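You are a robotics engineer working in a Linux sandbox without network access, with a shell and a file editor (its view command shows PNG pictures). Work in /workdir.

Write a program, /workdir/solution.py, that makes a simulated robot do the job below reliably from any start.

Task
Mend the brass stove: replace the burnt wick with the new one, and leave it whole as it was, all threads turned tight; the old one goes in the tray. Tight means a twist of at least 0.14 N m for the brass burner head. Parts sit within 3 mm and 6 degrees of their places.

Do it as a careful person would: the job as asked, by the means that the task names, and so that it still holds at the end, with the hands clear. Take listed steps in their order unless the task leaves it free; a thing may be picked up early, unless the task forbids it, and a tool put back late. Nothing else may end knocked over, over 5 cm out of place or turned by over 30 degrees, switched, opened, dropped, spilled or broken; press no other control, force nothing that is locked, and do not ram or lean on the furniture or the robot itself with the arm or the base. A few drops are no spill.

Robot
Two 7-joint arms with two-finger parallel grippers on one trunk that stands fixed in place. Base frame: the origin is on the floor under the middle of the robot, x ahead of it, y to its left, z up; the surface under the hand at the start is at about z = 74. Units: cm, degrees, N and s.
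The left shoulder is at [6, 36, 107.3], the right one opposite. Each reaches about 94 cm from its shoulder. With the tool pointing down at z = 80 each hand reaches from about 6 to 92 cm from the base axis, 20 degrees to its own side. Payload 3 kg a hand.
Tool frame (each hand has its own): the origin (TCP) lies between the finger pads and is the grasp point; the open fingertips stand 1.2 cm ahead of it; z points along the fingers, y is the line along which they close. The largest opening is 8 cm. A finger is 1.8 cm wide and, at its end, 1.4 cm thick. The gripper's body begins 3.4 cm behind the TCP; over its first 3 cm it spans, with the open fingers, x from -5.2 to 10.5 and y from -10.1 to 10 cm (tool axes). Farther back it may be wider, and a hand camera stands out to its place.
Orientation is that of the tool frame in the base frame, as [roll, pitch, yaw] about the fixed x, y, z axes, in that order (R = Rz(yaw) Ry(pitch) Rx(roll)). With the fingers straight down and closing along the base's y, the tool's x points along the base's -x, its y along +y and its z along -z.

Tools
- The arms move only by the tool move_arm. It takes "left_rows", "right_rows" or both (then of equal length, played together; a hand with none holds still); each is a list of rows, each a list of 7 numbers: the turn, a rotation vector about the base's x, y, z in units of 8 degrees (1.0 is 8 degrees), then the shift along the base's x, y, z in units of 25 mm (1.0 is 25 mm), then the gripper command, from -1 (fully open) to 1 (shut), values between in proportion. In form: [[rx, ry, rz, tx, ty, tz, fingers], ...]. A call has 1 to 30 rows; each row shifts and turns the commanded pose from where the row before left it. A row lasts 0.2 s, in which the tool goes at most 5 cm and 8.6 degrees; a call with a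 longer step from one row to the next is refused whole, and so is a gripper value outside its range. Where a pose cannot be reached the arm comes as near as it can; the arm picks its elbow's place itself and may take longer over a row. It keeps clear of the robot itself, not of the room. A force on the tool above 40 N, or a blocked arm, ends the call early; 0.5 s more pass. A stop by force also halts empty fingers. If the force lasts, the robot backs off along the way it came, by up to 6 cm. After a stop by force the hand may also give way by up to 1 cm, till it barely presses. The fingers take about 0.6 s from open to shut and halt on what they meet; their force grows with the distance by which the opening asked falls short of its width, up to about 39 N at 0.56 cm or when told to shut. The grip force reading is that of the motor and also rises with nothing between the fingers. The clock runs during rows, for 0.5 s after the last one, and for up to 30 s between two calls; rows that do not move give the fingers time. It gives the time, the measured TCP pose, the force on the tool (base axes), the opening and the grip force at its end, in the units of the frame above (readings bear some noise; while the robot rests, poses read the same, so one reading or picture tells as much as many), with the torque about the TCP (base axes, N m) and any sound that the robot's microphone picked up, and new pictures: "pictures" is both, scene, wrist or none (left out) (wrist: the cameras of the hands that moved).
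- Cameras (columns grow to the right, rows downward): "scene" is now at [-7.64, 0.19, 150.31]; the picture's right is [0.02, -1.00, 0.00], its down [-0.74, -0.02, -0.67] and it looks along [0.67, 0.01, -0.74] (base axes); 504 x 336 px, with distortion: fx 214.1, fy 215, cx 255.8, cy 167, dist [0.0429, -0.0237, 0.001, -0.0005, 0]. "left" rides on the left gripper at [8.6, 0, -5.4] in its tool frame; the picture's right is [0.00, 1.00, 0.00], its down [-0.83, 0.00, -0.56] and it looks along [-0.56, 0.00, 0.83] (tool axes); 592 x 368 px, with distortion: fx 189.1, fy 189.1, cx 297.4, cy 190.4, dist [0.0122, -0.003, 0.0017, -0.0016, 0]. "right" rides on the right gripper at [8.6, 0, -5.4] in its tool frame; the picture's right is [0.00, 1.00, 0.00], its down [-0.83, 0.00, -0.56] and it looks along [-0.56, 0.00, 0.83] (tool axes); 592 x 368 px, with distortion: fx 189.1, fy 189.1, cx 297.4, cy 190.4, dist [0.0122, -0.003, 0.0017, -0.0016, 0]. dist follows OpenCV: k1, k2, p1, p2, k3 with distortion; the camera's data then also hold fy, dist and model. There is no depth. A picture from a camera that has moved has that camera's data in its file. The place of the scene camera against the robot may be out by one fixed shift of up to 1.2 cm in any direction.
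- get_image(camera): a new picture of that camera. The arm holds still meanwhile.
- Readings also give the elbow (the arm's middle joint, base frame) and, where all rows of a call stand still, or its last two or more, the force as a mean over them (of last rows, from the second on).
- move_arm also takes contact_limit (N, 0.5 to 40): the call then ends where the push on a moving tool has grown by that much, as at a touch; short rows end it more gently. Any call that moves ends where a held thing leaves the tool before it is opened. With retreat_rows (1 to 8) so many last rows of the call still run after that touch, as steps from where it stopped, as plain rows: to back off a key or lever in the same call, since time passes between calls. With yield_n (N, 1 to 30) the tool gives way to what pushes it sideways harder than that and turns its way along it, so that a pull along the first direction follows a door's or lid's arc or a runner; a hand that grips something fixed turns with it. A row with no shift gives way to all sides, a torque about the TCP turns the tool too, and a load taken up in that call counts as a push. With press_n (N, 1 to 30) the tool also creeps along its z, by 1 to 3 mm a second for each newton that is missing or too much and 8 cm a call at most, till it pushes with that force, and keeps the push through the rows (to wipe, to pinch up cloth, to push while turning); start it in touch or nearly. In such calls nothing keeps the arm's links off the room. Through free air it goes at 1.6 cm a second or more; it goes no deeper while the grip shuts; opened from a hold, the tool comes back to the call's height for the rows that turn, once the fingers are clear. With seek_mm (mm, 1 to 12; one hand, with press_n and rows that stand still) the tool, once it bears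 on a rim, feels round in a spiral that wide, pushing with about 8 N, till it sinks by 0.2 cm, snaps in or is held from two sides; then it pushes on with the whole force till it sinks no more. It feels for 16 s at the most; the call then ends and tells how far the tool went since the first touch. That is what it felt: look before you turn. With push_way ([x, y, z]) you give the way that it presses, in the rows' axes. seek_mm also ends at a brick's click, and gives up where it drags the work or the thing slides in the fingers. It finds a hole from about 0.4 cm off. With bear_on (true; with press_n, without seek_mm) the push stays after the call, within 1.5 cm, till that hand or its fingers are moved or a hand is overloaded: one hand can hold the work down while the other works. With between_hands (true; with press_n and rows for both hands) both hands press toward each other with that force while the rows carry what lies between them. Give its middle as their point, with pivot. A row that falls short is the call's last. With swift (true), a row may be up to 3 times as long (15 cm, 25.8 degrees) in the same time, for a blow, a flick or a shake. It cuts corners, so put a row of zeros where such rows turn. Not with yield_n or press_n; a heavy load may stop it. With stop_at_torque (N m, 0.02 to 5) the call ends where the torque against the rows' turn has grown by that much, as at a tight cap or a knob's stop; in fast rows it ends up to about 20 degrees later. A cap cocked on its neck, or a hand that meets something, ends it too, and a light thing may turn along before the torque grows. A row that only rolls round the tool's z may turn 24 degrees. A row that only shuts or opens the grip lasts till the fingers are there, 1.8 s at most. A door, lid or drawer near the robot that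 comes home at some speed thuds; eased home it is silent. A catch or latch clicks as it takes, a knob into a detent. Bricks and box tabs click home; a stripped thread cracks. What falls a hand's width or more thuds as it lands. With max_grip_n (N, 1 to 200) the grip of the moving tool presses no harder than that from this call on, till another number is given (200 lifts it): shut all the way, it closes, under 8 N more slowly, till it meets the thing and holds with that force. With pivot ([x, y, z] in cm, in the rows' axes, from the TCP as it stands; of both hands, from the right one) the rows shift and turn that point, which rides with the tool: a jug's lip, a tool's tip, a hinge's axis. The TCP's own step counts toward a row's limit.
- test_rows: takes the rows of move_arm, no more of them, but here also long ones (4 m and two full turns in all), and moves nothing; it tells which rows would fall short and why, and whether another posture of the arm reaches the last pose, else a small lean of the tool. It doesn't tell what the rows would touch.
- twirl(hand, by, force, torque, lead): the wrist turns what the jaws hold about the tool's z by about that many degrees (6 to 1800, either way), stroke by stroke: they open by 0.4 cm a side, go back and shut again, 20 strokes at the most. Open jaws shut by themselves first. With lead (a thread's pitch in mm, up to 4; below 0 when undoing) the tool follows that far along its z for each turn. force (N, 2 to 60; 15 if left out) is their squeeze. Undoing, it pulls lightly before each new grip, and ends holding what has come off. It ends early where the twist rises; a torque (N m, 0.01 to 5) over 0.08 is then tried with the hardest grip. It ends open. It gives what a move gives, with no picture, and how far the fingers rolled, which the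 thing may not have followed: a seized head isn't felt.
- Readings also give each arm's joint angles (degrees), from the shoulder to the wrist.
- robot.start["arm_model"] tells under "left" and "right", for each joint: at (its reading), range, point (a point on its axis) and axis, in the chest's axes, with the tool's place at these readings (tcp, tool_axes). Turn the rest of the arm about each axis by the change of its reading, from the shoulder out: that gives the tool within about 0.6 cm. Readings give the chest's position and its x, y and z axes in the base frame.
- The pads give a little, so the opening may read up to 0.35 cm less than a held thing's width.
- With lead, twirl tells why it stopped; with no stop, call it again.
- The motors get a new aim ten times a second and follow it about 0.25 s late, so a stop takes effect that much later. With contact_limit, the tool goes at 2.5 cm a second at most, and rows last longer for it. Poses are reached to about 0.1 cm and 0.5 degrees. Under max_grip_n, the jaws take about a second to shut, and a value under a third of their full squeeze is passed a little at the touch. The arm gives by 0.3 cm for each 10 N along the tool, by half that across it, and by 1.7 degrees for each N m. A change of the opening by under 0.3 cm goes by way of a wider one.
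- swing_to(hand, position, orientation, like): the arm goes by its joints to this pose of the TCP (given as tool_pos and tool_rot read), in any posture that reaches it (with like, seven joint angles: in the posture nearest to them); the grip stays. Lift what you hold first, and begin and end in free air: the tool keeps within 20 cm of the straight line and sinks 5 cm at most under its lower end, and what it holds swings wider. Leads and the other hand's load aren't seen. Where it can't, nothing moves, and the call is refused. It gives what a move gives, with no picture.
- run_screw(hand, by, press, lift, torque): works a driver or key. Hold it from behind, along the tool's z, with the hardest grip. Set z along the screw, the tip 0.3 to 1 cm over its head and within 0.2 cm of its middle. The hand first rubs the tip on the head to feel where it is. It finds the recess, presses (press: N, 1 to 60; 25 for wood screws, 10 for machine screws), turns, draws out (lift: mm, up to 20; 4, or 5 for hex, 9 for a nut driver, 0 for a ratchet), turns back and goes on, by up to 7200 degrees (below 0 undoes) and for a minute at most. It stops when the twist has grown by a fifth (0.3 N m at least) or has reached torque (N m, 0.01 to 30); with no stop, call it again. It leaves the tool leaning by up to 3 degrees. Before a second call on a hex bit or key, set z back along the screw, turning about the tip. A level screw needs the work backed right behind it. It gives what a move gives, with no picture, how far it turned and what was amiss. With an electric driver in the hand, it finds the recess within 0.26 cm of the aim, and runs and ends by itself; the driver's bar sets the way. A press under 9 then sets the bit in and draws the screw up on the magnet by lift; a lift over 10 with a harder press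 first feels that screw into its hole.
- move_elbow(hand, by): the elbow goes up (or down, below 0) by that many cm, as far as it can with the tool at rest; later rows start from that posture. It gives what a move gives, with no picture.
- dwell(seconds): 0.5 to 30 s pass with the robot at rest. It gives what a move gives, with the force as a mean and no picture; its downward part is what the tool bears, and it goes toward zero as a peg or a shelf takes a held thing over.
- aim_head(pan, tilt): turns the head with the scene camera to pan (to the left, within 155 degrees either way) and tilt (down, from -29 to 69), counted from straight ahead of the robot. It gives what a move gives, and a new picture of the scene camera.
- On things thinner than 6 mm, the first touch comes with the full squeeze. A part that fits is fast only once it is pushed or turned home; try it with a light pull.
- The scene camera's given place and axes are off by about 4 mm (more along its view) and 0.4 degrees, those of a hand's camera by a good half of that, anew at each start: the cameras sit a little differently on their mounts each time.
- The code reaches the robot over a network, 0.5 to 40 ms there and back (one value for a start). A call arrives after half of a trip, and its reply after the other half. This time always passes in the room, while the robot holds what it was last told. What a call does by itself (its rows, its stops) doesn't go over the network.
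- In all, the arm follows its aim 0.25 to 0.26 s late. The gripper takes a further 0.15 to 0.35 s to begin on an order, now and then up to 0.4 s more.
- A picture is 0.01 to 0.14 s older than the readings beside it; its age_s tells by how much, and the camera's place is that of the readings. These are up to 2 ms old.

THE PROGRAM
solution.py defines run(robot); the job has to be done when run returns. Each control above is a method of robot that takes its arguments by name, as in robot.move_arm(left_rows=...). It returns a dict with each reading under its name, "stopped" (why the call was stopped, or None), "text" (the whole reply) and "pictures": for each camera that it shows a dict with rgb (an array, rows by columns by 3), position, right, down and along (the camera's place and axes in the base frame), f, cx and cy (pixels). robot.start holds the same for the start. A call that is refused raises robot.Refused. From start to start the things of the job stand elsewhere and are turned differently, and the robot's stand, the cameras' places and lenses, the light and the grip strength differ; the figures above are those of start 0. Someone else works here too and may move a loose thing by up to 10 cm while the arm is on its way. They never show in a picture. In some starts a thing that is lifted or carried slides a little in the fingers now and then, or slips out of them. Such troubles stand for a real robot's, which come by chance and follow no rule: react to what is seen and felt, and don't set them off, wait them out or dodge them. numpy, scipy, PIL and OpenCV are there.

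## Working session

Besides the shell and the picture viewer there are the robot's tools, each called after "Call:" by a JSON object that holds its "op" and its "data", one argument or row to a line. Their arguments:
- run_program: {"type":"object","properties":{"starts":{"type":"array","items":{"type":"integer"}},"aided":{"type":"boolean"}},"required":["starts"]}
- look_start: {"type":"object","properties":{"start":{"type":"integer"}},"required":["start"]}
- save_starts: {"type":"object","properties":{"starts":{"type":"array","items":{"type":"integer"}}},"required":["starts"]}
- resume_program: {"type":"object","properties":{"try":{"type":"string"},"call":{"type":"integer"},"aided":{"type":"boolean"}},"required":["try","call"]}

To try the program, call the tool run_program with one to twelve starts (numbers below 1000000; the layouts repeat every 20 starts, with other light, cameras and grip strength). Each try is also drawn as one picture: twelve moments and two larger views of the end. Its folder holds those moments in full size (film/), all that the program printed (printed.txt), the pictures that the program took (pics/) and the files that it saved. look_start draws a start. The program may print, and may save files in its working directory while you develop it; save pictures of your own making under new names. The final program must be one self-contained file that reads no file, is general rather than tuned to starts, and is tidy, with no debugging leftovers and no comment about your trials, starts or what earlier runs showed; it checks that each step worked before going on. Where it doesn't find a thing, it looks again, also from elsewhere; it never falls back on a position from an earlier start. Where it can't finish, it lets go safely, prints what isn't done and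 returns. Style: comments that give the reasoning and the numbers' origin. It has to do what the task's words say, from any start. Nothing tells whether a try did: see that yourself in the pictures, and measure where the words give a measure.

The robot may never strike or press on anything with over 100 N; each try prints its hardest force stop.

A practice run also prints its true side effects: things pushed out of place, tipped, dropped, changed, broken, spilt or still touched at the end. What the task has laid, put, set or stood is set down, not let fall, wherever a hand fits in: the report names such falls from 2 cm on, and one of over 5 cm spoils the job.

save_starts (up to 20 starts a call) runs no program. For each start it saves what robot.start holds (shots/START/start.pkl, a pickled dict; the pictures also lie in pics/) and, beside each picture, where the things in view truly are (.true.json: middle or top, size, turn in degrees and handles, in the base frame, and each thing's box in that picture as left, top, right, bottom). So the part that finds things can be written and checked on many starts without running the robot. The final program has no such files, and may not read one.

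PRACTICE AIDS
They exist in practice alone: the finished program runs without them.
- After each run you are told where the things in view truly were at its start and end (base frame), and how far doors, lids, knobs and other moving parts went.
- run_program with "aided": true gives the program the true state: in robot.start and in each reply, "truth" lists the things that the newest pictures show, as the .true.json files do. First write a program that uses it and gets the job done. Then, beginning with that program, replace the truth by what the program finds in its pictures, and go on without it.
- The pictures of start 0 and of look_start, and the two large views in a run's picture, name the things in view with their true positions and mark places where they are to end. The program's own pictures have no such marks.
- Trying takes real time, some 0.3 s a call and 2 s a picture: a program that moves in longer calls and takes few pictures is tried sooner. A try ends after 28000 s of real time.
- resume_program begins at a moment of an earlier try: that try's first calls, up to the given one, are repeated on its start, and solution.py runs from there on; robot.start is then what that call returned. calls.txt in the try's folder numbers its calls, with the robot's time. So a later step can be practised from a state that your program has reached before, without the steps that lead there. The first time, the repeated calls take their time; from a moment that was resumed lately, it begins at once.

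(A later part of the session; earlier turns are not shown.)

```bash
cd /workdir && cat mk.sh && wc -l src/*.py && cat src/a_geometry.py src/b_shapes.py
```

```text
#!/bin/bash
# ./mk.sh            final program
# ./mk.sh dev [x.py] with the logging wrapper and extra hooks
cd /workdir
cat src/*.py > solution.py
if [ "$1" = dev ]; then cat dev/wrap.py >> solution.py; [ -n "$2" ] && cat dev/$2 >> solution.py; fi
python -c "import solution" && wc -l solution.py
  201 src/a_geometry.py
  122 src/b_shapes.py
  279 src/c_vision.py
  213 src/d_hand.py
  329 src/e_bench.py
  312 src/f_watch.py
  351 src/g_job.py
 1807 total
"""Replaces the burnt wick of the brass stove.

The stove is taken apart from the top (pot rest, outer cap, inner cap, burner head, wick) and
built up again in the reverse order. Each thing is found by its colour and then measured by
laying its outline on the edges in the hand camera's pictures. Units: cm, degrees, N, N m.
"""
import collections
import contextlib
import copy
import functools
import itertools

import cv2
import numpy as np
from scipy.spatial.transform import Rotation

X, Y, Z = np.eye(3)


# ---------------------------------------------------------------- geometry

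def frame(at=(0, 0, 0), turn=(0, 0, 0)):
    """A 4x4 pose from a place and a rotation vector in degrees."""
    pose = np.eye(4)
    pose[:3, :3] = cv2.Rodrigues(np.radians(np.array(turn, float)))[0]
    pose[:3, 3] = at
    return pose


def turn_of(pose):
    return Rotation.from_matrix(pose[:3, :3]).as_rotvec(degrees=True)


def inverse(pose):
    back = np.eye(4)
    back[:3, :3] = pose[:3, :3].T
    back[:3, 3] = -pose[:3, 3] @ pose[:3, :3]
    return back


def carry(pose, points):
    return np.asarray(points, float) @ pose[:3, :3].T + pose[:3, 3]


def about(point, turn):
    return frame(point, turn) @ frame(-np.asarray(point))


def unit(vectors):
    return vectors / (np.linalg.norm(vectors, axis=-1, keepdims=True) + 1e-12)


def apart(a, b):
    """Distance in plan."""
    return np.linalg.norm(np.asarray(a)[..., :2] - np.asarray(b)[..., :2], axis=-1)


def wrap(angle, period=360):
    return (angle + period / 2) % period - period / 2


def heading(vector):
    return np.degrees(np.arctan2(vector[1], vector[0]))


def level(angle):
    return np.array([np.cos(np.radians(angle)), np.sin(np.radians(angle)), 0])


def tilt_of(pose):
    return np.degrees(np.arccos(np.clip(pose[2, 2], -1, 1)))


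def steps(length, pitch):
    """Evenly spaced fractions along an edge of that length."""
    count = max(1, round(length / pitch))
    return (np.arange(count) + 0.5) / count


def tilted(tilts, pitch):
    """Turns that bring z to each of these tilts, about `pitch` degrees apart all round."""
    return [frame(turn=tilt * level(way)) for tilt in tilts for way in 360 * steps(360 * np.sin(np.radians(tilt)), pitch)]


def grid(pitch, x=0, y=0, z=0):
    """All shifts within +-x, +-y and +-z, as one list with z running fastest."""
    axes = [pitch * np.arange(-round(reach / pitch), round(reach / pitch) + 1) for reach in (x, y, z)]
    return np.stack(np.meshgrid(*axes, indexing="ij"), -1).reshape(-1, 3)


class Solid:
    """A piece of a shape. Its edges are rows of (point, tangent, normals of the two faces)."""

    def place(self, pose, edges):
        self.back = inverse(pose)
        self.edges = np.array(edges, float) @ pose[:3, :3].T
        self.edges[:, 0] += pose[:3, 3]


class Turned(Solid):
    """A solid of revolution; its (radius, height) outline runs counter-clockwise."""
    FACETS = 48
    CELL = 0.02

    def __init__(self, outline, pose=np.eye(4), pitch=0.2):
        outline = np.array(outline, float)
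        runs = np.roll(outline, -1, 0) - outline
        normals = unit(runs[:, ::-1] * [1, -1])

        def spin(rz, angle):
            return np.stack(np.broadcast_arrays(rz[0] * np.cos(angle), rz[0] * np.sin(angle), rz[1]), -1)

        edges = []
        around = 2 * np.pi * np.arange(self.FACETS) / self.FACETS
        half = np.pi / self.FACETS
        for corner, run, normal, before in zip(outline, runs, normals, np.roll(normals, 1, 0)):
            if corner[0] > 0:
                a = 2 * np.pi * steps(2 * np.pi * corner[0], pitch)
                edges.append([spin(corner, a), spin((1, 0), a + np.pi / 2), spin(before, a), spin(normal, a)])
            if abs(normal[0]) > 0.1 and corner[0] + run[0] / 2 > 0:
                edges += [[spin(corner + share * run, around), spin(unit(run), around),
                           spin(normal, around - half), spin(normal, around + half)]
                          for share in steps(np.linalg.norm(run), pitch)]
        self.place(pose, np.concatenate([np.stack(edge, 1) for edge in edges]))

        self.low = np.array([0, outline[:, 1].min() - 1])
        self.high = outline.max(0) + 1
        inside = np.zeros(np.int32((self.high - self.low) / self.CELL + 2)[::-1], np.uint8)
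        cv2.fillPoly(inside, [np.int32(np.round((outline - self.low) / self.CELL))], 1)
        self.table = self.CELL * (cv2.distanceTransform(1 - inside, cv2.DIST_L2, 5)
                                  - cv2.distanceTransform(inside, cv2.DIST_L2, 5))

    def distance(self, points):
        local = carry(self.back, points)
        r, z = np.hypot(local[..., 0], local[..., 1]), local[..., 2]
        near_r, near_z = np.minimum(r, self.high[0]), np.clip(z, self.low[1], self.high[1])
        cell = self.table[np.int32((near_z - self.low[1]) / self.CELL + 0.5), np.int32(near_r / self.CELL + 0.5)]
        return cell + np.hypot(r - near_r, z - near_z)


class Block(Solid):
    def __init__(self, low, high, pose=np.eye(4), pitch=0.4):
        self.middle, self.half = np.add(high, low) / 2, np.subtract(high, low) / 2
        edges = []
        for along, a, b in ((X, Y, Z), (Y, Z, X), (Z, X, Y)):
            for a_, b_ in itertools.product((a, -a), (b, -b)):
                edges += [[self.middle + self.half * (a_ + b_ + (2 * share - 1) * along), along, a_, b_]
                          for share in steps(2 * self.half @ along, pitch)]
        self.place(pose, edges)

    def distance(self, points):
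        out = np.abs(carry(self.back, points) - self.middle) - self.half
        return np.linalg.norm(np.maximum(out, 0), axis=-1) + np.minimum(out.max(-1), 0)


class Shape:
    def __init__(self, *solids):
        self.solids = solids
        self.edges = np.concatenate([solid.edges for solid in solids])
        self.sharp = np.sum(self.edges[:, 2] * self.edges[:, 3], 1) < 0.3
        self.exposed = np.concatenate([
            np.all([other.distance(solid.edges[:, 0]) > 0.03 for other in solids if other is not solid]
                   + [np.ones(len(solid.edges), bool)], 0) for solid in solids])
        points = self.edges[:, 0]
        self.cloud = points[np.unique(np.round(points / 0.4), axis=0, return_index=True)[1]]
        self.middle = (points.min(0) + points.max(0)) / 2
        self.radius = np.linalg.norm(points - self.middle, axis=1).max()

    def distance(self, points):
        return np.min([solid.distance(points) for solid in self.solids], 0)


class Body:
    def __init__(self, shape, pose, colours=()):
        self.shape, self.pose, self.colours = shape, pose, colours
        self.lost = pose is None  # it has to be looked for; the pose is then only where it was last

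    def lose(self):
        self.lost = True

    @property
    def middle(self):
        return carry(self.pose, self.shape.middle)

    @property
    def cloud(self):
        return carry(self.pose, self.shape.cloud)

    @property
    def foot(self):
        return carry(self.pose, self.shape.edges[:, 0])[:, 2].min()

    def distance(self, points):
        """Signed distance to the surface; far points get that to the bounding sphere, which is less."""
        rough = np.linalg.norm(points - self.middle, axis=-1) - self.shape.radius
        near = rough < 4.5
        if near.any():
            rough[near] = self.shape.distance(carry(inverse(self.pose), points[near]))
        return rough


# ---------------------------------------------------------------- the things
# Sizes were measured by fitting these outlines to close pictures. The stove and all its parts
# share one frame: the origin lies under the middle of the tank, x points away from the pump.
# So a part is in its place when its pose equals the tank's.

def rod(radius, low, high, pose=np.eye(4), pitch=0.2):
    return Turned([(0, low), (radius, low), (radius, high), (0, high)], pose, pitch)


def cap(shoulder, wall):
    """Both caps stand on the floor of the burner head, 11.2 above the tank's foot."""
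    radius, top = np.max(shoulder, 0)
    return Shape(Turned([(radius - wall, 11.2), (radius, 11.2), *shoulder,
                         (0, top), (0, top - wall), (radius - wall, top - wall)]))


THIRDS = [frame(turn=(0, 0, angle)) for angle in (0, 120, 240)]
DOME = [(6.23 * np.cos(a) ** 0.613, 1.78 + 3.87 * np.sin(a) ** 0.613) for a in np.radians(np.arange(0, 81, 10))]
STEM = Turned([(0, 6.6), (2.1, 6.6), (2.15, 7.09), (2.0, 7.09), (1.95, 6.8),  # the dish round its foot
               (0.6, 6.8), (0.6, 9.11), (0.38, 9.11), (0.38, 9.76), (0, 9.76)])
PUMP = Turned([(0, 5.5), (0.65, 5.5), (0.65, 7.19), (0.2, 7.19), (0.2, 8), (0.67, 8), (0.67, 8.69), (0, 8.69)],
              frame((0, 0, 3.05), (0, -90, 0)))
SOCKETS = [Turned([(0, 1.92), (0.56, 1.92), (0.56, 4.16), (0.42, 4.16), (0.42, 2.4), (0, 2.4)],
                  third @ frame((6.62, 0, 0))) for third in THIRDS]
TANK = Shape(Turned([(0, 0), (5.93, 0), (5.93, 0.4), (6.23, 0.5), *DOME, (0, 5.65)], pitch=0.4),
             rod(0.74, 5.4, 5.7, frame(4.29 * level(-60))), STEM, PUMP, *SOCKETS)
REST = Shape(Turned([(6.06, 15.33), (6.98, 15.33), (6.98, 15.5), (6.06, 15.5)], pitch=0.4),
             rod(1.085, 15.28, 16.3, pitch=0.4),
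             *[Block((0, -0.245, 15.26), (6.97, 0.245, 16.37), third) for third in THIRDS],
             *[rod(0.283, 2.4, 15.33, third @ frame((6.59, 0, 0)), 0.4) for third in THIRDS])
BURNER = Shape(STEM)
WICK = Shape(Turned([(0.86, 6.8), (1.73, 6.8), (1.9, 6.97), (1.9, 7.83), (1.73, 8), (0.86, 8),
                     (0.71, 7.85), (0.71, 6.95)]))
HEAD = Shape(Turned([(0.45, 9.2), (0.97, 9.2), (0.97, 10.4), (2.19, 10.4), (2.19, 11.61), (2.13, 11.67),
                     (2.02, 11.67), (2.02, 11.14), (0.81, 11.34), (0.81, 12.69), (0.69, 12.81), (0, 12.81),
                     (0, 10), (0.45, 10)]))
INNER_CAP = cap([(1.11, 13.35)], 0.17)
OUTER_CAP = cap([(1.855, 13.94), (1.705, 14.09)], 0.12)

THREAD = 0.4  # how much higher the head stands before its thread takes

TABLE = 74.0  # as described; measured anew from the stove's height
# The board's origin is the middle of its top; it carries one low peg. The tray's lies on the table.
BOARD_HEIGHT = 1.2
BOARD = Shape(Block((-11, -17, -BOARD_HEIGHT), (11, 17, 0)), rod(0.6, 0, 0.8, frame((-4.9, -12.1, 0))))
TRAY_FLOOR = 0.4
TRAY = Shape(Block((-4.5, -5.5, 0), (4.5, 5.5, TRAY_FLOOR)),
             *[Block(low, (4.5, 5.5, 2.6), frame(turn=(0, 0, angle)))
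               for low in ((4.1, -5.5, 0), (-4.5, 5.1, 0)) for angle in (0, 180)])

# Colours as ranges of ln(R/G), ln(G/B) and ln(G), each less that of the table's mat in the same
# camera, which takes out the light and the colour cast. The ranges hold what the things showed.
COLOURS = {
    "mat": ((-0.04, 0.04), (-0.04, 0.04), (-1.0, 0.45)),
    "wood": ((0.18, 0.42), (0.1, 0.45), (-0.8, 0.8)),
    "red": ((0.55, 3.0), (-0.25, 0.27), (-2.5, 0.5)),
    "brass": ((0.27, 0.8), (0.52, 1.6), (-2.0, 0.8)),
    "rust": ((0.45, 1.3), (0.25, 0.75), (-3.3, 0.3)),
    "iron": ((0.11, 0.26), (-0.09, 0.05), (-2.2, -0.4)),
    "steel": ((0.02, 0.14), (-0.16, -0.045), (-1.3, 0.7)),
    "white": ((0.06, 0.2), (-0.045, 0.1), (-0.5, 1.5)),
    "char": ((0.19, 0.45), (0.03, 0.235), (-2.6, -0.6)),
}


class Part(Body):
    """A loose part and the way to handle it.

    hold: where the TCP goes in the plain grip from above; waist: the height of the middle of what
    the pads meet; width, gap: the jaws' opening on it and round it; rests: the tilts it lies still
    at; entry: how far above its place it first meets the stove; least: the score of `best_fit` that
    counts as seeing it, about two thirds of its usual one.
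    """

    def __init__(self, name, shape, colours, hold, waist, width, gap, squeeze, rests, entry, least):
        super().__init__(shape, None, colours)
        self.name, self.rests, self.entry, self.least = name, rests, entry, least
        self.hold, self.waist = np.array(hold, float), waist * Z
        self.width, self.gap, self.squeeze = width, gap, squeeze
        self.seated = True
        self.spent_grips = []  # stances at which a grip failed, or was not one that stands it up
        self.dead_ends = []  # places where it seemed to lie but could not be gripped

    def lose(self):
        self.lost, self.seated = True, False


# Further holds for a pot rest that has fallen over, each clear of its other members by 0.5 or more:
# (place on a spoke or leg, the tool's angle outwards from the rest's axis, width there).
FALLEN_REST_HOLDS = (((3.2, 0, 15.8), 30, 0.48), ((6.59, 0, 12), 60, 0.56), ((6.59, 0, 12), 75, 0.56),
                     ((6.59, 0, 4), 135, 0.56), ((6.59, 0, 4), 150, 0.56))


def make_parts():
    # The holds keep the fingertips (1.2 past the TCP) just above the rim that each part stands in.
    # Wicks get a soft grip, caps a middling one; the head and the thin spoke need all there is.
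    wick = dict(shape=WICK, hold=8.5 * Z, waist=7.4, width=3.75, gap=5.4, squeeze=20, rests=(0, 90), entry=3)
    return (Part("pot rest", REST, ("iron",), (2.15, 0, 15.8), 15.8, 0.48, 2.2, 200, (0, 75, 180), 1.8, 0.9),
            Part("outer cap", OUTER_CAP, ("rust", "char"), 13.15 * Z, 12.65, 3.7, 5.4, 25, (0, 90, 180), 2.2, 1.0),
            Part("inner cap", INNER_CAP, ("steel",), 13.1 * Z, 12.3, 2.2, 3.8, 25, (0, 90, 180), 1.65, 0.75),
            Part("burner head", HEAD, ("brass", "rust"), 11.3 * Z, 11.05, 4.33, 6.2, 200, (0, 46, 90, 143), 0.6, 0.8),
            Part("burnt wick", colours=("char",), least=0.9, **wick),
            Part("new wick", colours=("white",), least=1.3, **wick))


@functools.lru_cache(None)
def joined(*shapes):
    return Shape(*[solid for shape in shapes for solid in shape.solids])


@functools.lru_cache(None)
def gripper(opening, whole):
    """The fingers, with the whole span of the housing or only the palm that its camera looks past."""
    half = opening / 2
    solids = [Block((-5.2, -10.1, -20), (10.5, 10.1, -3.4), pitch=1) if whole
              else Block((-3, -10.1, -6), (1.8, 10.1, -3.4), pitch=1)]
    for side in (frame(), frame(turn=(0, 0, 180))):
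        solids += [Block((-0.9, half, -0.7), (0.9, half + 1.4, 1.2), side),
                   Block((-1, -1.9, -3.6), (1, 0, 0), side @ frame((0, half + 1.6, 0), (32, 0, 0)))]
    return Shape(*solids)
```

```bash
cd /workdir && cat src/c_vision.py src/d_hand.py
```

```text
# ---------------------------------------------------------------- pictures

# A hand camera in its tool frame, as the robot's description gives it, and how far off that may be.
CAMERA = frame((8.6, 0, -5.4), (0, -34.19, 0)) @ frame(turn=(0, 0, 90))
MOUNT_PLAY = [0.3, 0.3, 0.3, 0.4, 0.4, 0.4]


def sample(image, pixels):
    """The image's values at any array of pixels."""
    flat = np.float32(pixels).reshape(-1, 2)
    padded = np.resize(flat, (len(flat) // 1000 + 1, 1000, 2)) if len(flat) else np.zeros((1, 1, 2), "f")
    values = cv2.remap(image, padded, None, cv2.INTER_LINEAR).reshape(-1, *image.shape[2:])
    return values[:len(flat)].reshape(pixels.shape[:-1] + image.shape[2:])


class View:
    """One picture of a hand's camera. Its place comes from the tool's, which is read more exactly."""

    def __init__(self, picture, hand):
        self.hand, self.tool = hand, hand.pose
        self.fingers = Body(gripper(round(hand.opening, 1), False), self.tool)
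        self.focal = np.array([picture["f"], picture["fy"]])
        self.centre = np.array([picture["cx"], picture["cy"]])
        self.lens = np.array(picture["dist"], float)
        self.rgb = cv2.GaussianBlur(np.float32(picture["rgb"]), (0, 0), 0.6)
        self.size = np.array(self.rgb.shape[1::-1])
        self.edge_maps = {}

    def tint(self):
        red, green, blue = np.log(self.rgb + 4).transpose(2, 0, 1)
        return np.dstack([red - green, green - blue, green])

    @property
    def pose(self):
        return self.tool @ CAMERA @ self.hand.mount

    @property
    def eye(self):
        return self.pose[:3, 3]

    def project(self, points):
        local = carry(inverse(self.pose), points)
        depth = np.maximum(local[..., 2], 1e-3)
        x, y = np.clip(local[..., 0] / depth, -2.5, 2.5), np.clip(local[..., 1] / depth, -2.5, 2.5)
        k1, k2, p1, p2, k3 = self.lens
        r = x * x + y * y
        gain = 1 + r * (k1 + r * (k2 + r * k3))
        bent = np.stack([x * gain + 2 * p1 * x * y + p2 * (r + 2 * x * x),
                         y * gain + 2 * p2 * x * y + p1 * (r + 2 * y * y)], -1)
        return np.where((r < 4)[..., None], bent * self.focal + self.centre, -999.0)

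    def hidden(self, points, bodies):
        """Marches from each point to the camera, by steps as long as the clear distance."""
        way = self.eye - points
        length = np.linalg.norm(way, axis=1)
        way /= length[:, None]
        hit = np.zeros(len(points), bool)
        for body in bodies:
            gone = np.full(len(points), 0.05)
            for _ in range(40):
                live = np.flatnonzero(~hit & (gone < length))
                if not len(live):
                    break
                clear = body.distance(points[live] + way[live] * gone[live, None])
                hit[live] = clear < 0.01 * gone[live]
                gone[live] += np.maximum(clear, 0.04 + 0.025 * gone[live])
        return hit

    def coloured(self, colours):
        bounds = np.array([COLOURS[colour] for colour in colours]) + self.hand.mat_tint[:, None]
        return np.float32(np.any([cv2.inRange(self.tint, *bound.T) for bound in bounds], 0))

    def edges(self, colours, blur):
        """Per pixel: the direction of any edge, and the way out of the given colours at their border.

        The first is a doubled angle, so that contrast of either sign counts. It saturates at a
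        step of about a twentieth of the brightness, well above the grain.
        """
        def slopes(image):
            return [cv2.Sobel(image, -1, *order, scale=1 / 8) for order in ((1, 0), (0, 1))]

        if (colours, blur) not in self.edge_maps:
            gx, gy = slopes(self.rgb)
            xx, yy, xy = (gx * gx).sum(2), (gy * gy).sum(2), (gx * gy).sum(2)
            total = xx + yy + 3 * (1.5 + 0.02 * self.rgb.mean(2)) ** 2
            outside = -2 * self.coloured(colours) if colours else 0 * total
            maps = np.dstack([(xx - yy) / total, 2 * xy / total, *slopes(outside)])
            self.edge_maps[colours, blur] = cv2.GaussianBlur(maps, (0, 0), blur)
        return self.edge_maps[colours, blur]

    def covered(self, bodies):
        """The pixels that these bodies fill, each solid taken as convex, and two more all round."""
        mask = np.zeros(self.size[::-1], np.float32)
        for body in bodies:
            for solid in body.shape.solids:
                pixels = self.project(carry(body.pose, solid.edges[:, 0]))
                pixels = pixels[pixels[:, 0] > -999]
                if len(pixels):
                    cv2.fillConvexPoly(mask, cv2.convexHull(np.int32(np.round(pixels))), 1)
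        return cv2.dilate(mask, np.ones((5, 5)))

    def open(self):
        """The pixels clear of the picture's border and of the gripper, whose palm fills the lowest tenth."""
        mask = np.zeros(self.size[::-1], np.float32)
        mask[4:int(0.9 * self.size[1]), 4:-4] = 1
        return mask * (1 - self.covered([self.fingers]))


def votes(views, points, colours, known=(), blur=0.0):
    """For each point: in how many views it has one of the colours, and how many show it at all.

    `blur` (cm) takes the share of the colour round the point instead.
    """
    hits, seen = np.zeros((2, len(points)))
    for view in views:
        free = view.open * (1 - view.covered(known))
        both = np.dstack([free * view.coloured(colours), free])
        if blur:
            spread = blur * view.focal[0] / np.linalg.norm(points.mean(0) - view.eye)
            both = cv2.GaussianBlur(both, (0, 0), spread)
        values = sample(both, view.project(points))
        hits += values[:, 0]
        seen += values[:, 1]
    return hits, seen


def blobs(views, points, part, known=()):
    """The share of the part's colour round each point, less that in a wider ring.

    So a patch of the part's size scores 0.2 to 0.6, and the edge of a large area of that colour little.
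    """
    shares = []
    for reach in (1, 2.7):
        hits, seen = votes(views, points, part.colours, known, reach * min(1.5, 0.55 * part.shape.radius))
        shares.append(hits / (seen + 0.5))
    return shares[0] - 1.2 * shares[1]


def best_ring(views, place, radius, colours):
    """The pose of the ring with a hub that stands out best, within 21 cm of the place and 11 up or down."""
    cells = grid(0.7, 21, 21, 11.2) + place
    # The roots favour what all views agree on; the wide blur takes out large areas of the colour.
    share = np.float32(sum(sign * np.sqrt(votes([view], cells, colours, blur=blur)[0])
                           for view in views for sign, blur in ((1, 0.5), (-1, 3)))).reshape(61, 61, 33)
    marks = [radius * level(angle) for angle in range(0, 360, 15)] + [(0, 0, 0)] * 3
    found = []
    for turn in tilted(range(0, 91, 10), 10):
        scores = sum(np.roll(share, -step, (0, 1, 2)) for step in np.int32(np.round(carry(turn, marks) / 0.7)))
        found.append((scores.max(), frame(cells[scores.argmax()]) @ turn))
    return max(found, key=lambda ring: ring[0])[1]


def peaks(points, scores, least, count, spacing):
    """The best-scoring points, no two nearer than `spacing`."""
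    scores, found = scores.copy(), []
    while len(found) < count and scores.max() > least:
        found.append(points[scores.argmax()])
        scores[apart(points, found[-1]) < spacing] = 0
    return found


# ---------------------------------------------------------------- fitting shapes to pictures

class Outline:
    """The contours and sharp edges of a body that one view can see."""

    def __init__(self, view, body, others=()):
        self.view = view
        edges = body.shape.edges
        sight = carry(inverse(body.pose), view.eye) - edges[:, 0]
        a, b = (np.sum(edges[:, face] * sight, 1) > 0 for face in (2, 3))
        index = np.flatnonzero(((a != b) | (a & body.shape.sharp)) & body.shape.exposed)
        index = index[sample(view.open, view.project(carry(body.pose, edges[index, 0]))) > 0.9]
        lifted = carry(body.pose, edges[index, 0] + 0.04 * unit(edges[index, 2] + edges[index, 3]))
        index = index[~view.hidden(lifted, [body, *others])]
        self.points, self.tangents, self.contour = edges[index, 0], edges[index, 1], (a != b)[index]
        # Tangents run so that the picture's normals point away from the body.
        outward = np.sum(np.cross(sight[index], self.tangents) * (edges[index, 2] + edges[index, 3]), 1)
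        self.tangents = self.tangents * np.where(outward > 0, 1, -1)[:, None]

    def pixels(self, pose):
        return self.view.project(carry(pose, self.points))

    def normals(self, pose):
        along = self.view.project(carry(pose, self.points + 0.01 * self.tangents)) - self.pixels(pose)
        return unit(along[:, ::-1] * [1, -1])

    def agreement(self, pose, shifts, colours, blur):
        """For each shift of the body, the summed match between its edges and the picture's."""
        nx, ny = self.normals(pose).T
        wanted = np.c_[nx * nx - ny * ny, 2 * nx * ny, nx * self.contour, ny * self.contour]
        pixels = self.view.project(carry(pose, self.points) + shifts[:, None])
        return np.sum(sample(self.view.edges(colours, blur), pixels) * wanted, (1, 2))

    def measure(self, pose, spread):
        """Finds the likeliest picture edge across each point: (place, normal, weight)."""
        pixels, normals = self.pixels(pose), self.normals(pose)
        across = np.arange(-2.5 * spread - 1.5, 2.5 * spread + 1.6, 0.5)
        lines = pixels[:, None] + across[:, None] * normals[:, None]
        sideways = (normals[:, ::-1] * [1, -1])[:, None]
        colours = sum(sample(self.view.rgb, lines + k * sideways) for k in (-1, 0, 1)) / 3
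        slope = np.linalg.norm(colours[:, 2:] - colours[:, :-2], axis=2)
        left, peak, right = slope[:, :-2], slope[:, 1:-1], slope[:, 2:]
        offset = across[2:-2] + 0.25 * (right - left) / np.maximum(2 * peak - left - right, 1e-6)
        strength = peak ** 2 / (peak ** 2 + (4 + 0.08 * colours[:, 2:-2].mean(2)) ** 2)
        weight = np.where((peak >= left) & (peak > right), strength * np.exp(-0.5 * (offset / spread) ** 2), 0)
        best = np.arange(len(pixels)), weight.argmax(1)
        found = pixels + normals * np.where(weight[best] > 0, offset[best], 0)[:, None]
        return found, normals, weight[best] * np.where(self.contour, 1, 0.4)


def solve(misses, priors, values):
    """One Gauss-Newton step on weighted misses (pixels), each value tied loosely to zero."""
    now = misses(values)
    slopes = np.stack([(misses(values + 0.01 * step) - now) / 0.01 for step in np.eye(len(values))], 1)
    tie = 1 / np.square(priors)
    return values - np.linalg.solve(slopes.T @ slopes + np.diag(tie), slopes.T @ now + tie * values)


def fit(body, views, freedom, others=(), axes=np.eye(4), with_mount=False):
    """Moves the body until its outline lies on the pictures' edges; returns the share that does.

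    `freedom` tells how far it may shift (cm) and turn (degrees) along the given axes.
    `with_mount` also fits how the camera sits on the hand.
    """
    freedom = np.r_[freedom, MOUNT_PLAY if with_mount else np.zeros(6)]
    free = np.flatnonzero(freedom)
    pivot = axes.copy()
    pivot[:3, 3] = body.middle
    hand = views[0].hand
    start, mount = inverse(pivot) @ body.pose, hand.mount

    def apply(values):
        change = np.zeros(12)
        change[free] = values
        body.pose = pivot @ frame(change[:3], change[3:6]) @ start
        hand.mount = mount @ frame(change[6:9], change[9:])

    def misses(values):
        apply(values)
        return np.concatenate([np.sqrt(weight) * np.sum((outline.pixels(body.pose) - found) * normals, 1)
                               for outline, (found, normals, weight) in zip(outlines, measured)])

    values = np.zeros(len(free))
    for round_, spread in enumerate((3, 3, 2, 2, 1.4, 1, 1, 0.8)):  # pixels searched, coarse to fine
        if round_ in (0, 5):
            outlines = [o for o in (Outline(view, body, others) for view in views) if len(o.points)]
        if not outlines:
            return 0.0
        measured = [outline.measure(body.pose, spread) for outline in outlines]
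        values = solve(misses, freedom[free], values)
        apply(values)
    weights = np.concatenate([weight[o.contour] for o, (_, _, weight) in zip(outlines, measured)])
    return weights.sum() / max(len(weights), 20)


def sweep(body, views, shifts=np.zeros((1, 3)), others=(), blur=1.0):
    """Moves the body by the shift that matches the pictures best; returns the mean match there."""
    outlines = [Outline(view, body, others) for view in views]
    match = sum(outline.agreement(body.pose, shifts, body.colours, blur) for outline in outlines)
    body.pose = frame(shifts[match.argmax()]) @ body.pose
    return match.max() / max(20, sum(len(outline.points) for outline in outlines))


def best_fit(body, poses, views, shifts, freedom, others=(), blur=1.0, axes=np.eye(4), count=4):
    """Sweeps the body from each pose, fits the `count` most promising and keeps the best.

    Returns its match plus the share of its outline on edges: about 1 or more for the real thing.
    """
    trials = [Body(body.shape, pose, body.colours) for pose in poses]
    matches = [sweep(trial, views, shifts, others, blur) for trial in trials]
    trials = [trials[index] for index in np.argsort(matches)[::-1][:count]]
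    scores = [fit(trial, views, freedom, others, axes) + sweep(trial, views, others=others) for trial in trials]
    body.pose = trials[np.argmax(scores)].pose
    return max(scores)


# ---------------------------------------------------------------- the hands

class Mishap(Exception):
    """A step went wrong in a way that looking again and retrying may mend."""


class OutOfReach(Mishap):
    """The arm fell short on its way."""


class Bump(Mishap):
    """The hand met something where nothing was known to be."""


class Stuck(Exception):
    """The job cannot go on."""


DOWN = frame(turn=(0, 180, 0))
HOVER = 4.5  # behind a grip: the fingertips are clear, and the part is in the middle of the picture
LEANS = (-48, 26)  # past these the housing would meet the table before the fingertips do
# From the arm's model: the wrist lies 20.7 behind the TCP and 8.8 off the tool's axis, and at
# most 71.9 from the shoulder; one centimetre is kept in hand.
RIGHT_SHOULDER, WRIST_BACK, WRIST_ASIDE, ARM = np.array([6, -36, 107.3]), 20.7, 8.8, 71


def stance(at, yaw=0.0, lean=0.0):
    """A tool pose as six numbers: place, yaw, and the tilt from straight down about the yawed x, y.

    At yaw 0 the camera is on the robot's side; a positive lean lowers that side.
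    """
    return np.array([*at, wrap(yaw - 50) + 50, 0, -lean], float)


def pose_of(stance_):
    return frame(stance_[:3], stance_[3] * Z) @ frame(turn=(*stance_[4:], 0)) @ DOWN


def stance_of(pose):
    _, _, z, w = Rotation.from_matrix((pose @ DOWN)[:3, :3]).as_quat()
    result = stance(pose[:3, 3], np.degrees(2 * np.arctan2(z, w)))
    result[4:] = turn_of(frame(turn=-result[3] * Z) @ pose @ DOWN)[:2]
    return result


def above(stance_, height):
    return stance_ + [0, 0, height, 0, 0, 0]


def behind(stance_, distance):
    """The stance drawn back along the fingers."""
    return stance_ - [*distance * pose_of(stance_)[:3, 2], 0, 0, 0]


class Hand:
    def __init__(self, robot, side):
        self.robot, self.side, self.reply = robot, side, robot.start
        self.mirror = 1 if side == "right" else -1  # the left arm is the right one's mirror image
        self.shoulder = RIGHT_SHOULDER * [1, self.mirror, 1]
        self.home = stance((42, -46 * self.mirror, 112))
        self.first_joints = self.reading("joint angles")
        self.aim, self.gap = stance_of(self.pose), 8.0
        self.mount, self.mat_tint, self.calibrated = np.eye(4), None, False
        self.load = self.grasp = self.width = None  # the part held, its pose in the tool frame, the opening on it
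        self.lifted_along = Z  # the way down in the tool frame when it was picked up
        self.askew = False  # the pads met it at a slant, so it may have turned between them
        self.knocks = 0

    def reading(self, name):
        return np.array(self.reply[f"{self.side}_{name}"], float)

    @property
    def pose(self):
        pose = frame(self.reading("tool_pos"))
        pose[:3, :3] = Rotation.from_euler("xyz", self.reading("tool_rot"), degrees=True).as_matrix()
        return pose

    @property
    def opening(self):
        return float(self.reading("opening"))

    def sync(self):
        """Counts the next move from where the tool is, so that it makes up for what the last one missed."""
        self.aim = stance_of(self.pose)

    def trim(self):
        """Makes up for half of the miss only: the joints move in jumps of 1 mm, and the rest is chance."""
        self.aim[:3] += 0.5 * (self.pose[:3, 3] - self.aim[:3])

    def bringing(self, pose):
        """The stance that puts the held part in that pose."""
        return stance_of(pose @ inverse(self.grasp))

    def rows(self, path, pace, spin):
        stances = [self.aim]
        for goal in path:
            change = goal - stances[-1]
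            count = int(max(np.linalg.norm(change[:3]) / pace, np.abs(change[3:]).sum() / spin) - 1e-6) + 1
            stances += list(np.linspace(stances[-1], goal, count + 1)[1:])
        return [[*map(float, np.r_[turn_of(pose_of(b) @ inverse(pose_of(a))) / 8, (b - a)[:3] / 2.5]),
                 float(np.clip(1 - self.gap / 4, -1, 1))] for a, b in zip(stances, stances[1:])]

    def yaws(self, place):
        """The yaws that the last joint's range (-209 to 119) gives there, with 9 degrees to spare."""
        ends = heading(place[:3] - self.shoulder) + self.mirror * np.array([-110, 200])
        return np.clip(sorted(ends), -120, 200)  # well clear of where `stance` wraps round

    def overstretch(self, stance_):
        tool = pose_of(stance_)
        x, y, z = carry(inverse(tool), self.shoulder)
        return np.hypot(np.hypot(x, y) - WRIST_ASIDE, z + WRIST_BACK) - ARM

    def drawn_in(self, stance_):
        """The stance, moved towards the shoulder as far as the arm's length demands."""
        return stance_ + [*1.1 * max(0, self.overstretch(stance_)) * level(heading(self.shoulder - stance_[:3])), 0, 0, 0]

    def may_reach(self, goal):
        low, high = self.yaws(goal)
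        return low <= goal[3] <= high and self.overstretch(goal) < 0.2

    def reaches(self, goal):
        if not self.may_reach(goal):
            return False
        path = [*map(self.drawn_in, np.linspace(self.aim, goal, 8)[1:-1]), goal]
        return "every row is in reach" in self.robot.test_rows(**{f"{self.side}_rows": self.rows(path, 30, 45)})["text"]

    def swing_home(self):
        """From home, brings the joints back to the posture nearest to their first one."""
        self.reply = self.robot.swing_to(hand=self.side, position=self.home[:3].tolist(), orientation=[180, 0, 180],
                                         like=self.first_joints.tolist())
        self.sync()

    def move(self, path=(), gap=None, pace=3.0, spin=8.0, look=False, **limits):
        """Runs through the stances, `pace` cm and `spin` degrees a row; False if a limit ended it."""
        self.gap = self.gap if gap is None else gap
        path = list(path) or [self.aim]
        rows = self.rows(path + path[-1:] * look, pace, spin)  # a still row lets the picture settle
        while rows:
            part, rows = rows[:30], rows[30:]
            self.reply = self.robot.move_arm(**{f"{self.side}_rows": part}, **limits,
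                                             pictures="wrist" if look and not rows else "none")
            stop = self.reply["stopped"] or ("out of reach" if "out of reach" in self.reply["text"] else "")
            if stop:
                break
        self.aim = stance_of(self.pose) if stop else path[-1].copy()
        if self.load:
            self.load.pose = self.pose @ self.grasp
            if "left the tool" in stop or self.opening < 0.6 * self.width:
                self.load.lose()
                self.load = None
                raise Mishap("it slipped out of the fingers")
        if not stop or "asked" in stop or "force" in stop and "contact_limit" in limits:
            return not stop
        if "reach" in stop:
            raise OutOfReach(stop)
        self.knocks += 1
        raise Bump(stop) if self.knocks < 4 else Stuck("the arm keeps running into something")

    def view(self):
        """The picture that came with the last move."""
        view = View(self.reply["pictures"][self.side], self)
        if self.mat_tint is None:
            # The first picture is taken from high up, and the mat is the greenest large area in it.
            pixels = view.project(grid(1, 18, 45) + [64, -8, TABLE])
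            tints = sample(view.tint, pixels[sample(view.open, pixels) > 0.9])
            mat = tints[:, 0] <= np.percentile(tints[:, 0], 30)
            for _ in range(4):
                self.mat_tint = np.median(tints[mat], 0)
                mat = np.abs(tints - self.mat_tint)[:, :2].max(1) < COLOURS["mat"][0][1]
        return view

    def look(self):
        self.move(look=True)
        return self.view()

    def close_on(self, part, width):
        """Shuts the fingers and works out how the part now lies between them."""
        self.askew = 0.2 < abs(self.pose[:3, 1] @ part.pose[:3, 2]) < 0.97
        self.move(gap=0, max_grip_n=15 if self.askew else part.squeeze)  # a hard squeeze might shoot it out
        self.move()
        play = min(0.45, 0.6 * width)
        if not (0.8 if self.askew else width - play) < self.opening < width + play:
            opening = self.opening
            self.move(gap=min(8, max(width, opening) + 1.7))
            raise Mishap(f"the fingers closed to {opening:.1f} cm where {width:.1f} was expected")
        self.load, self.width, self.lifted_along = part, self.opening, -self.pose[2, :3]
        self.grasp = inverse(self.pose) @ part.pose if self.askew else squared(part, self.pose)

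    def let_go(self, look=False):
        """Opens the fingers and draws them clear."""
        self.load = None
        self.move(gap=min(8, self.opening + 1.7))
        self.sync()
        self.move([behind(self.aim, HOVER)], pace=1.5, look=look)


def squared(part, tool):
    """The part's pose in the tool frame once the pads have centred it and turned it square to them.

    Its spin is counted so that its y lies along the tool's: all parts but the pot rest are round,
    and that is held by the spoke or leg along its x, one way round or the other.
    """
    local = inverse(tool) @ part.pose
    axis = local[:3, 2]
    if abs(axis[1]) > 0.7:  # held by its ends
        turn, centre = frame(turn=(-90 * np.sign(axis[1]), 0, 0)), part.shape.middle
    else:
        turn, centre = frame(turn=(0, np.degrees(np.arctan2(axis[0], axis[2])), 0)), part.waist
    if part.shape is REST and abs(wrap(heading((inverse(turn) @ local)[:3, 0]), 120)) > 30:
        turn = turn @ frame(turn=180 * Z)
    return frame(carry(local, centre) * [1, 0, 1]) @ turn @ frame(-centre)
```

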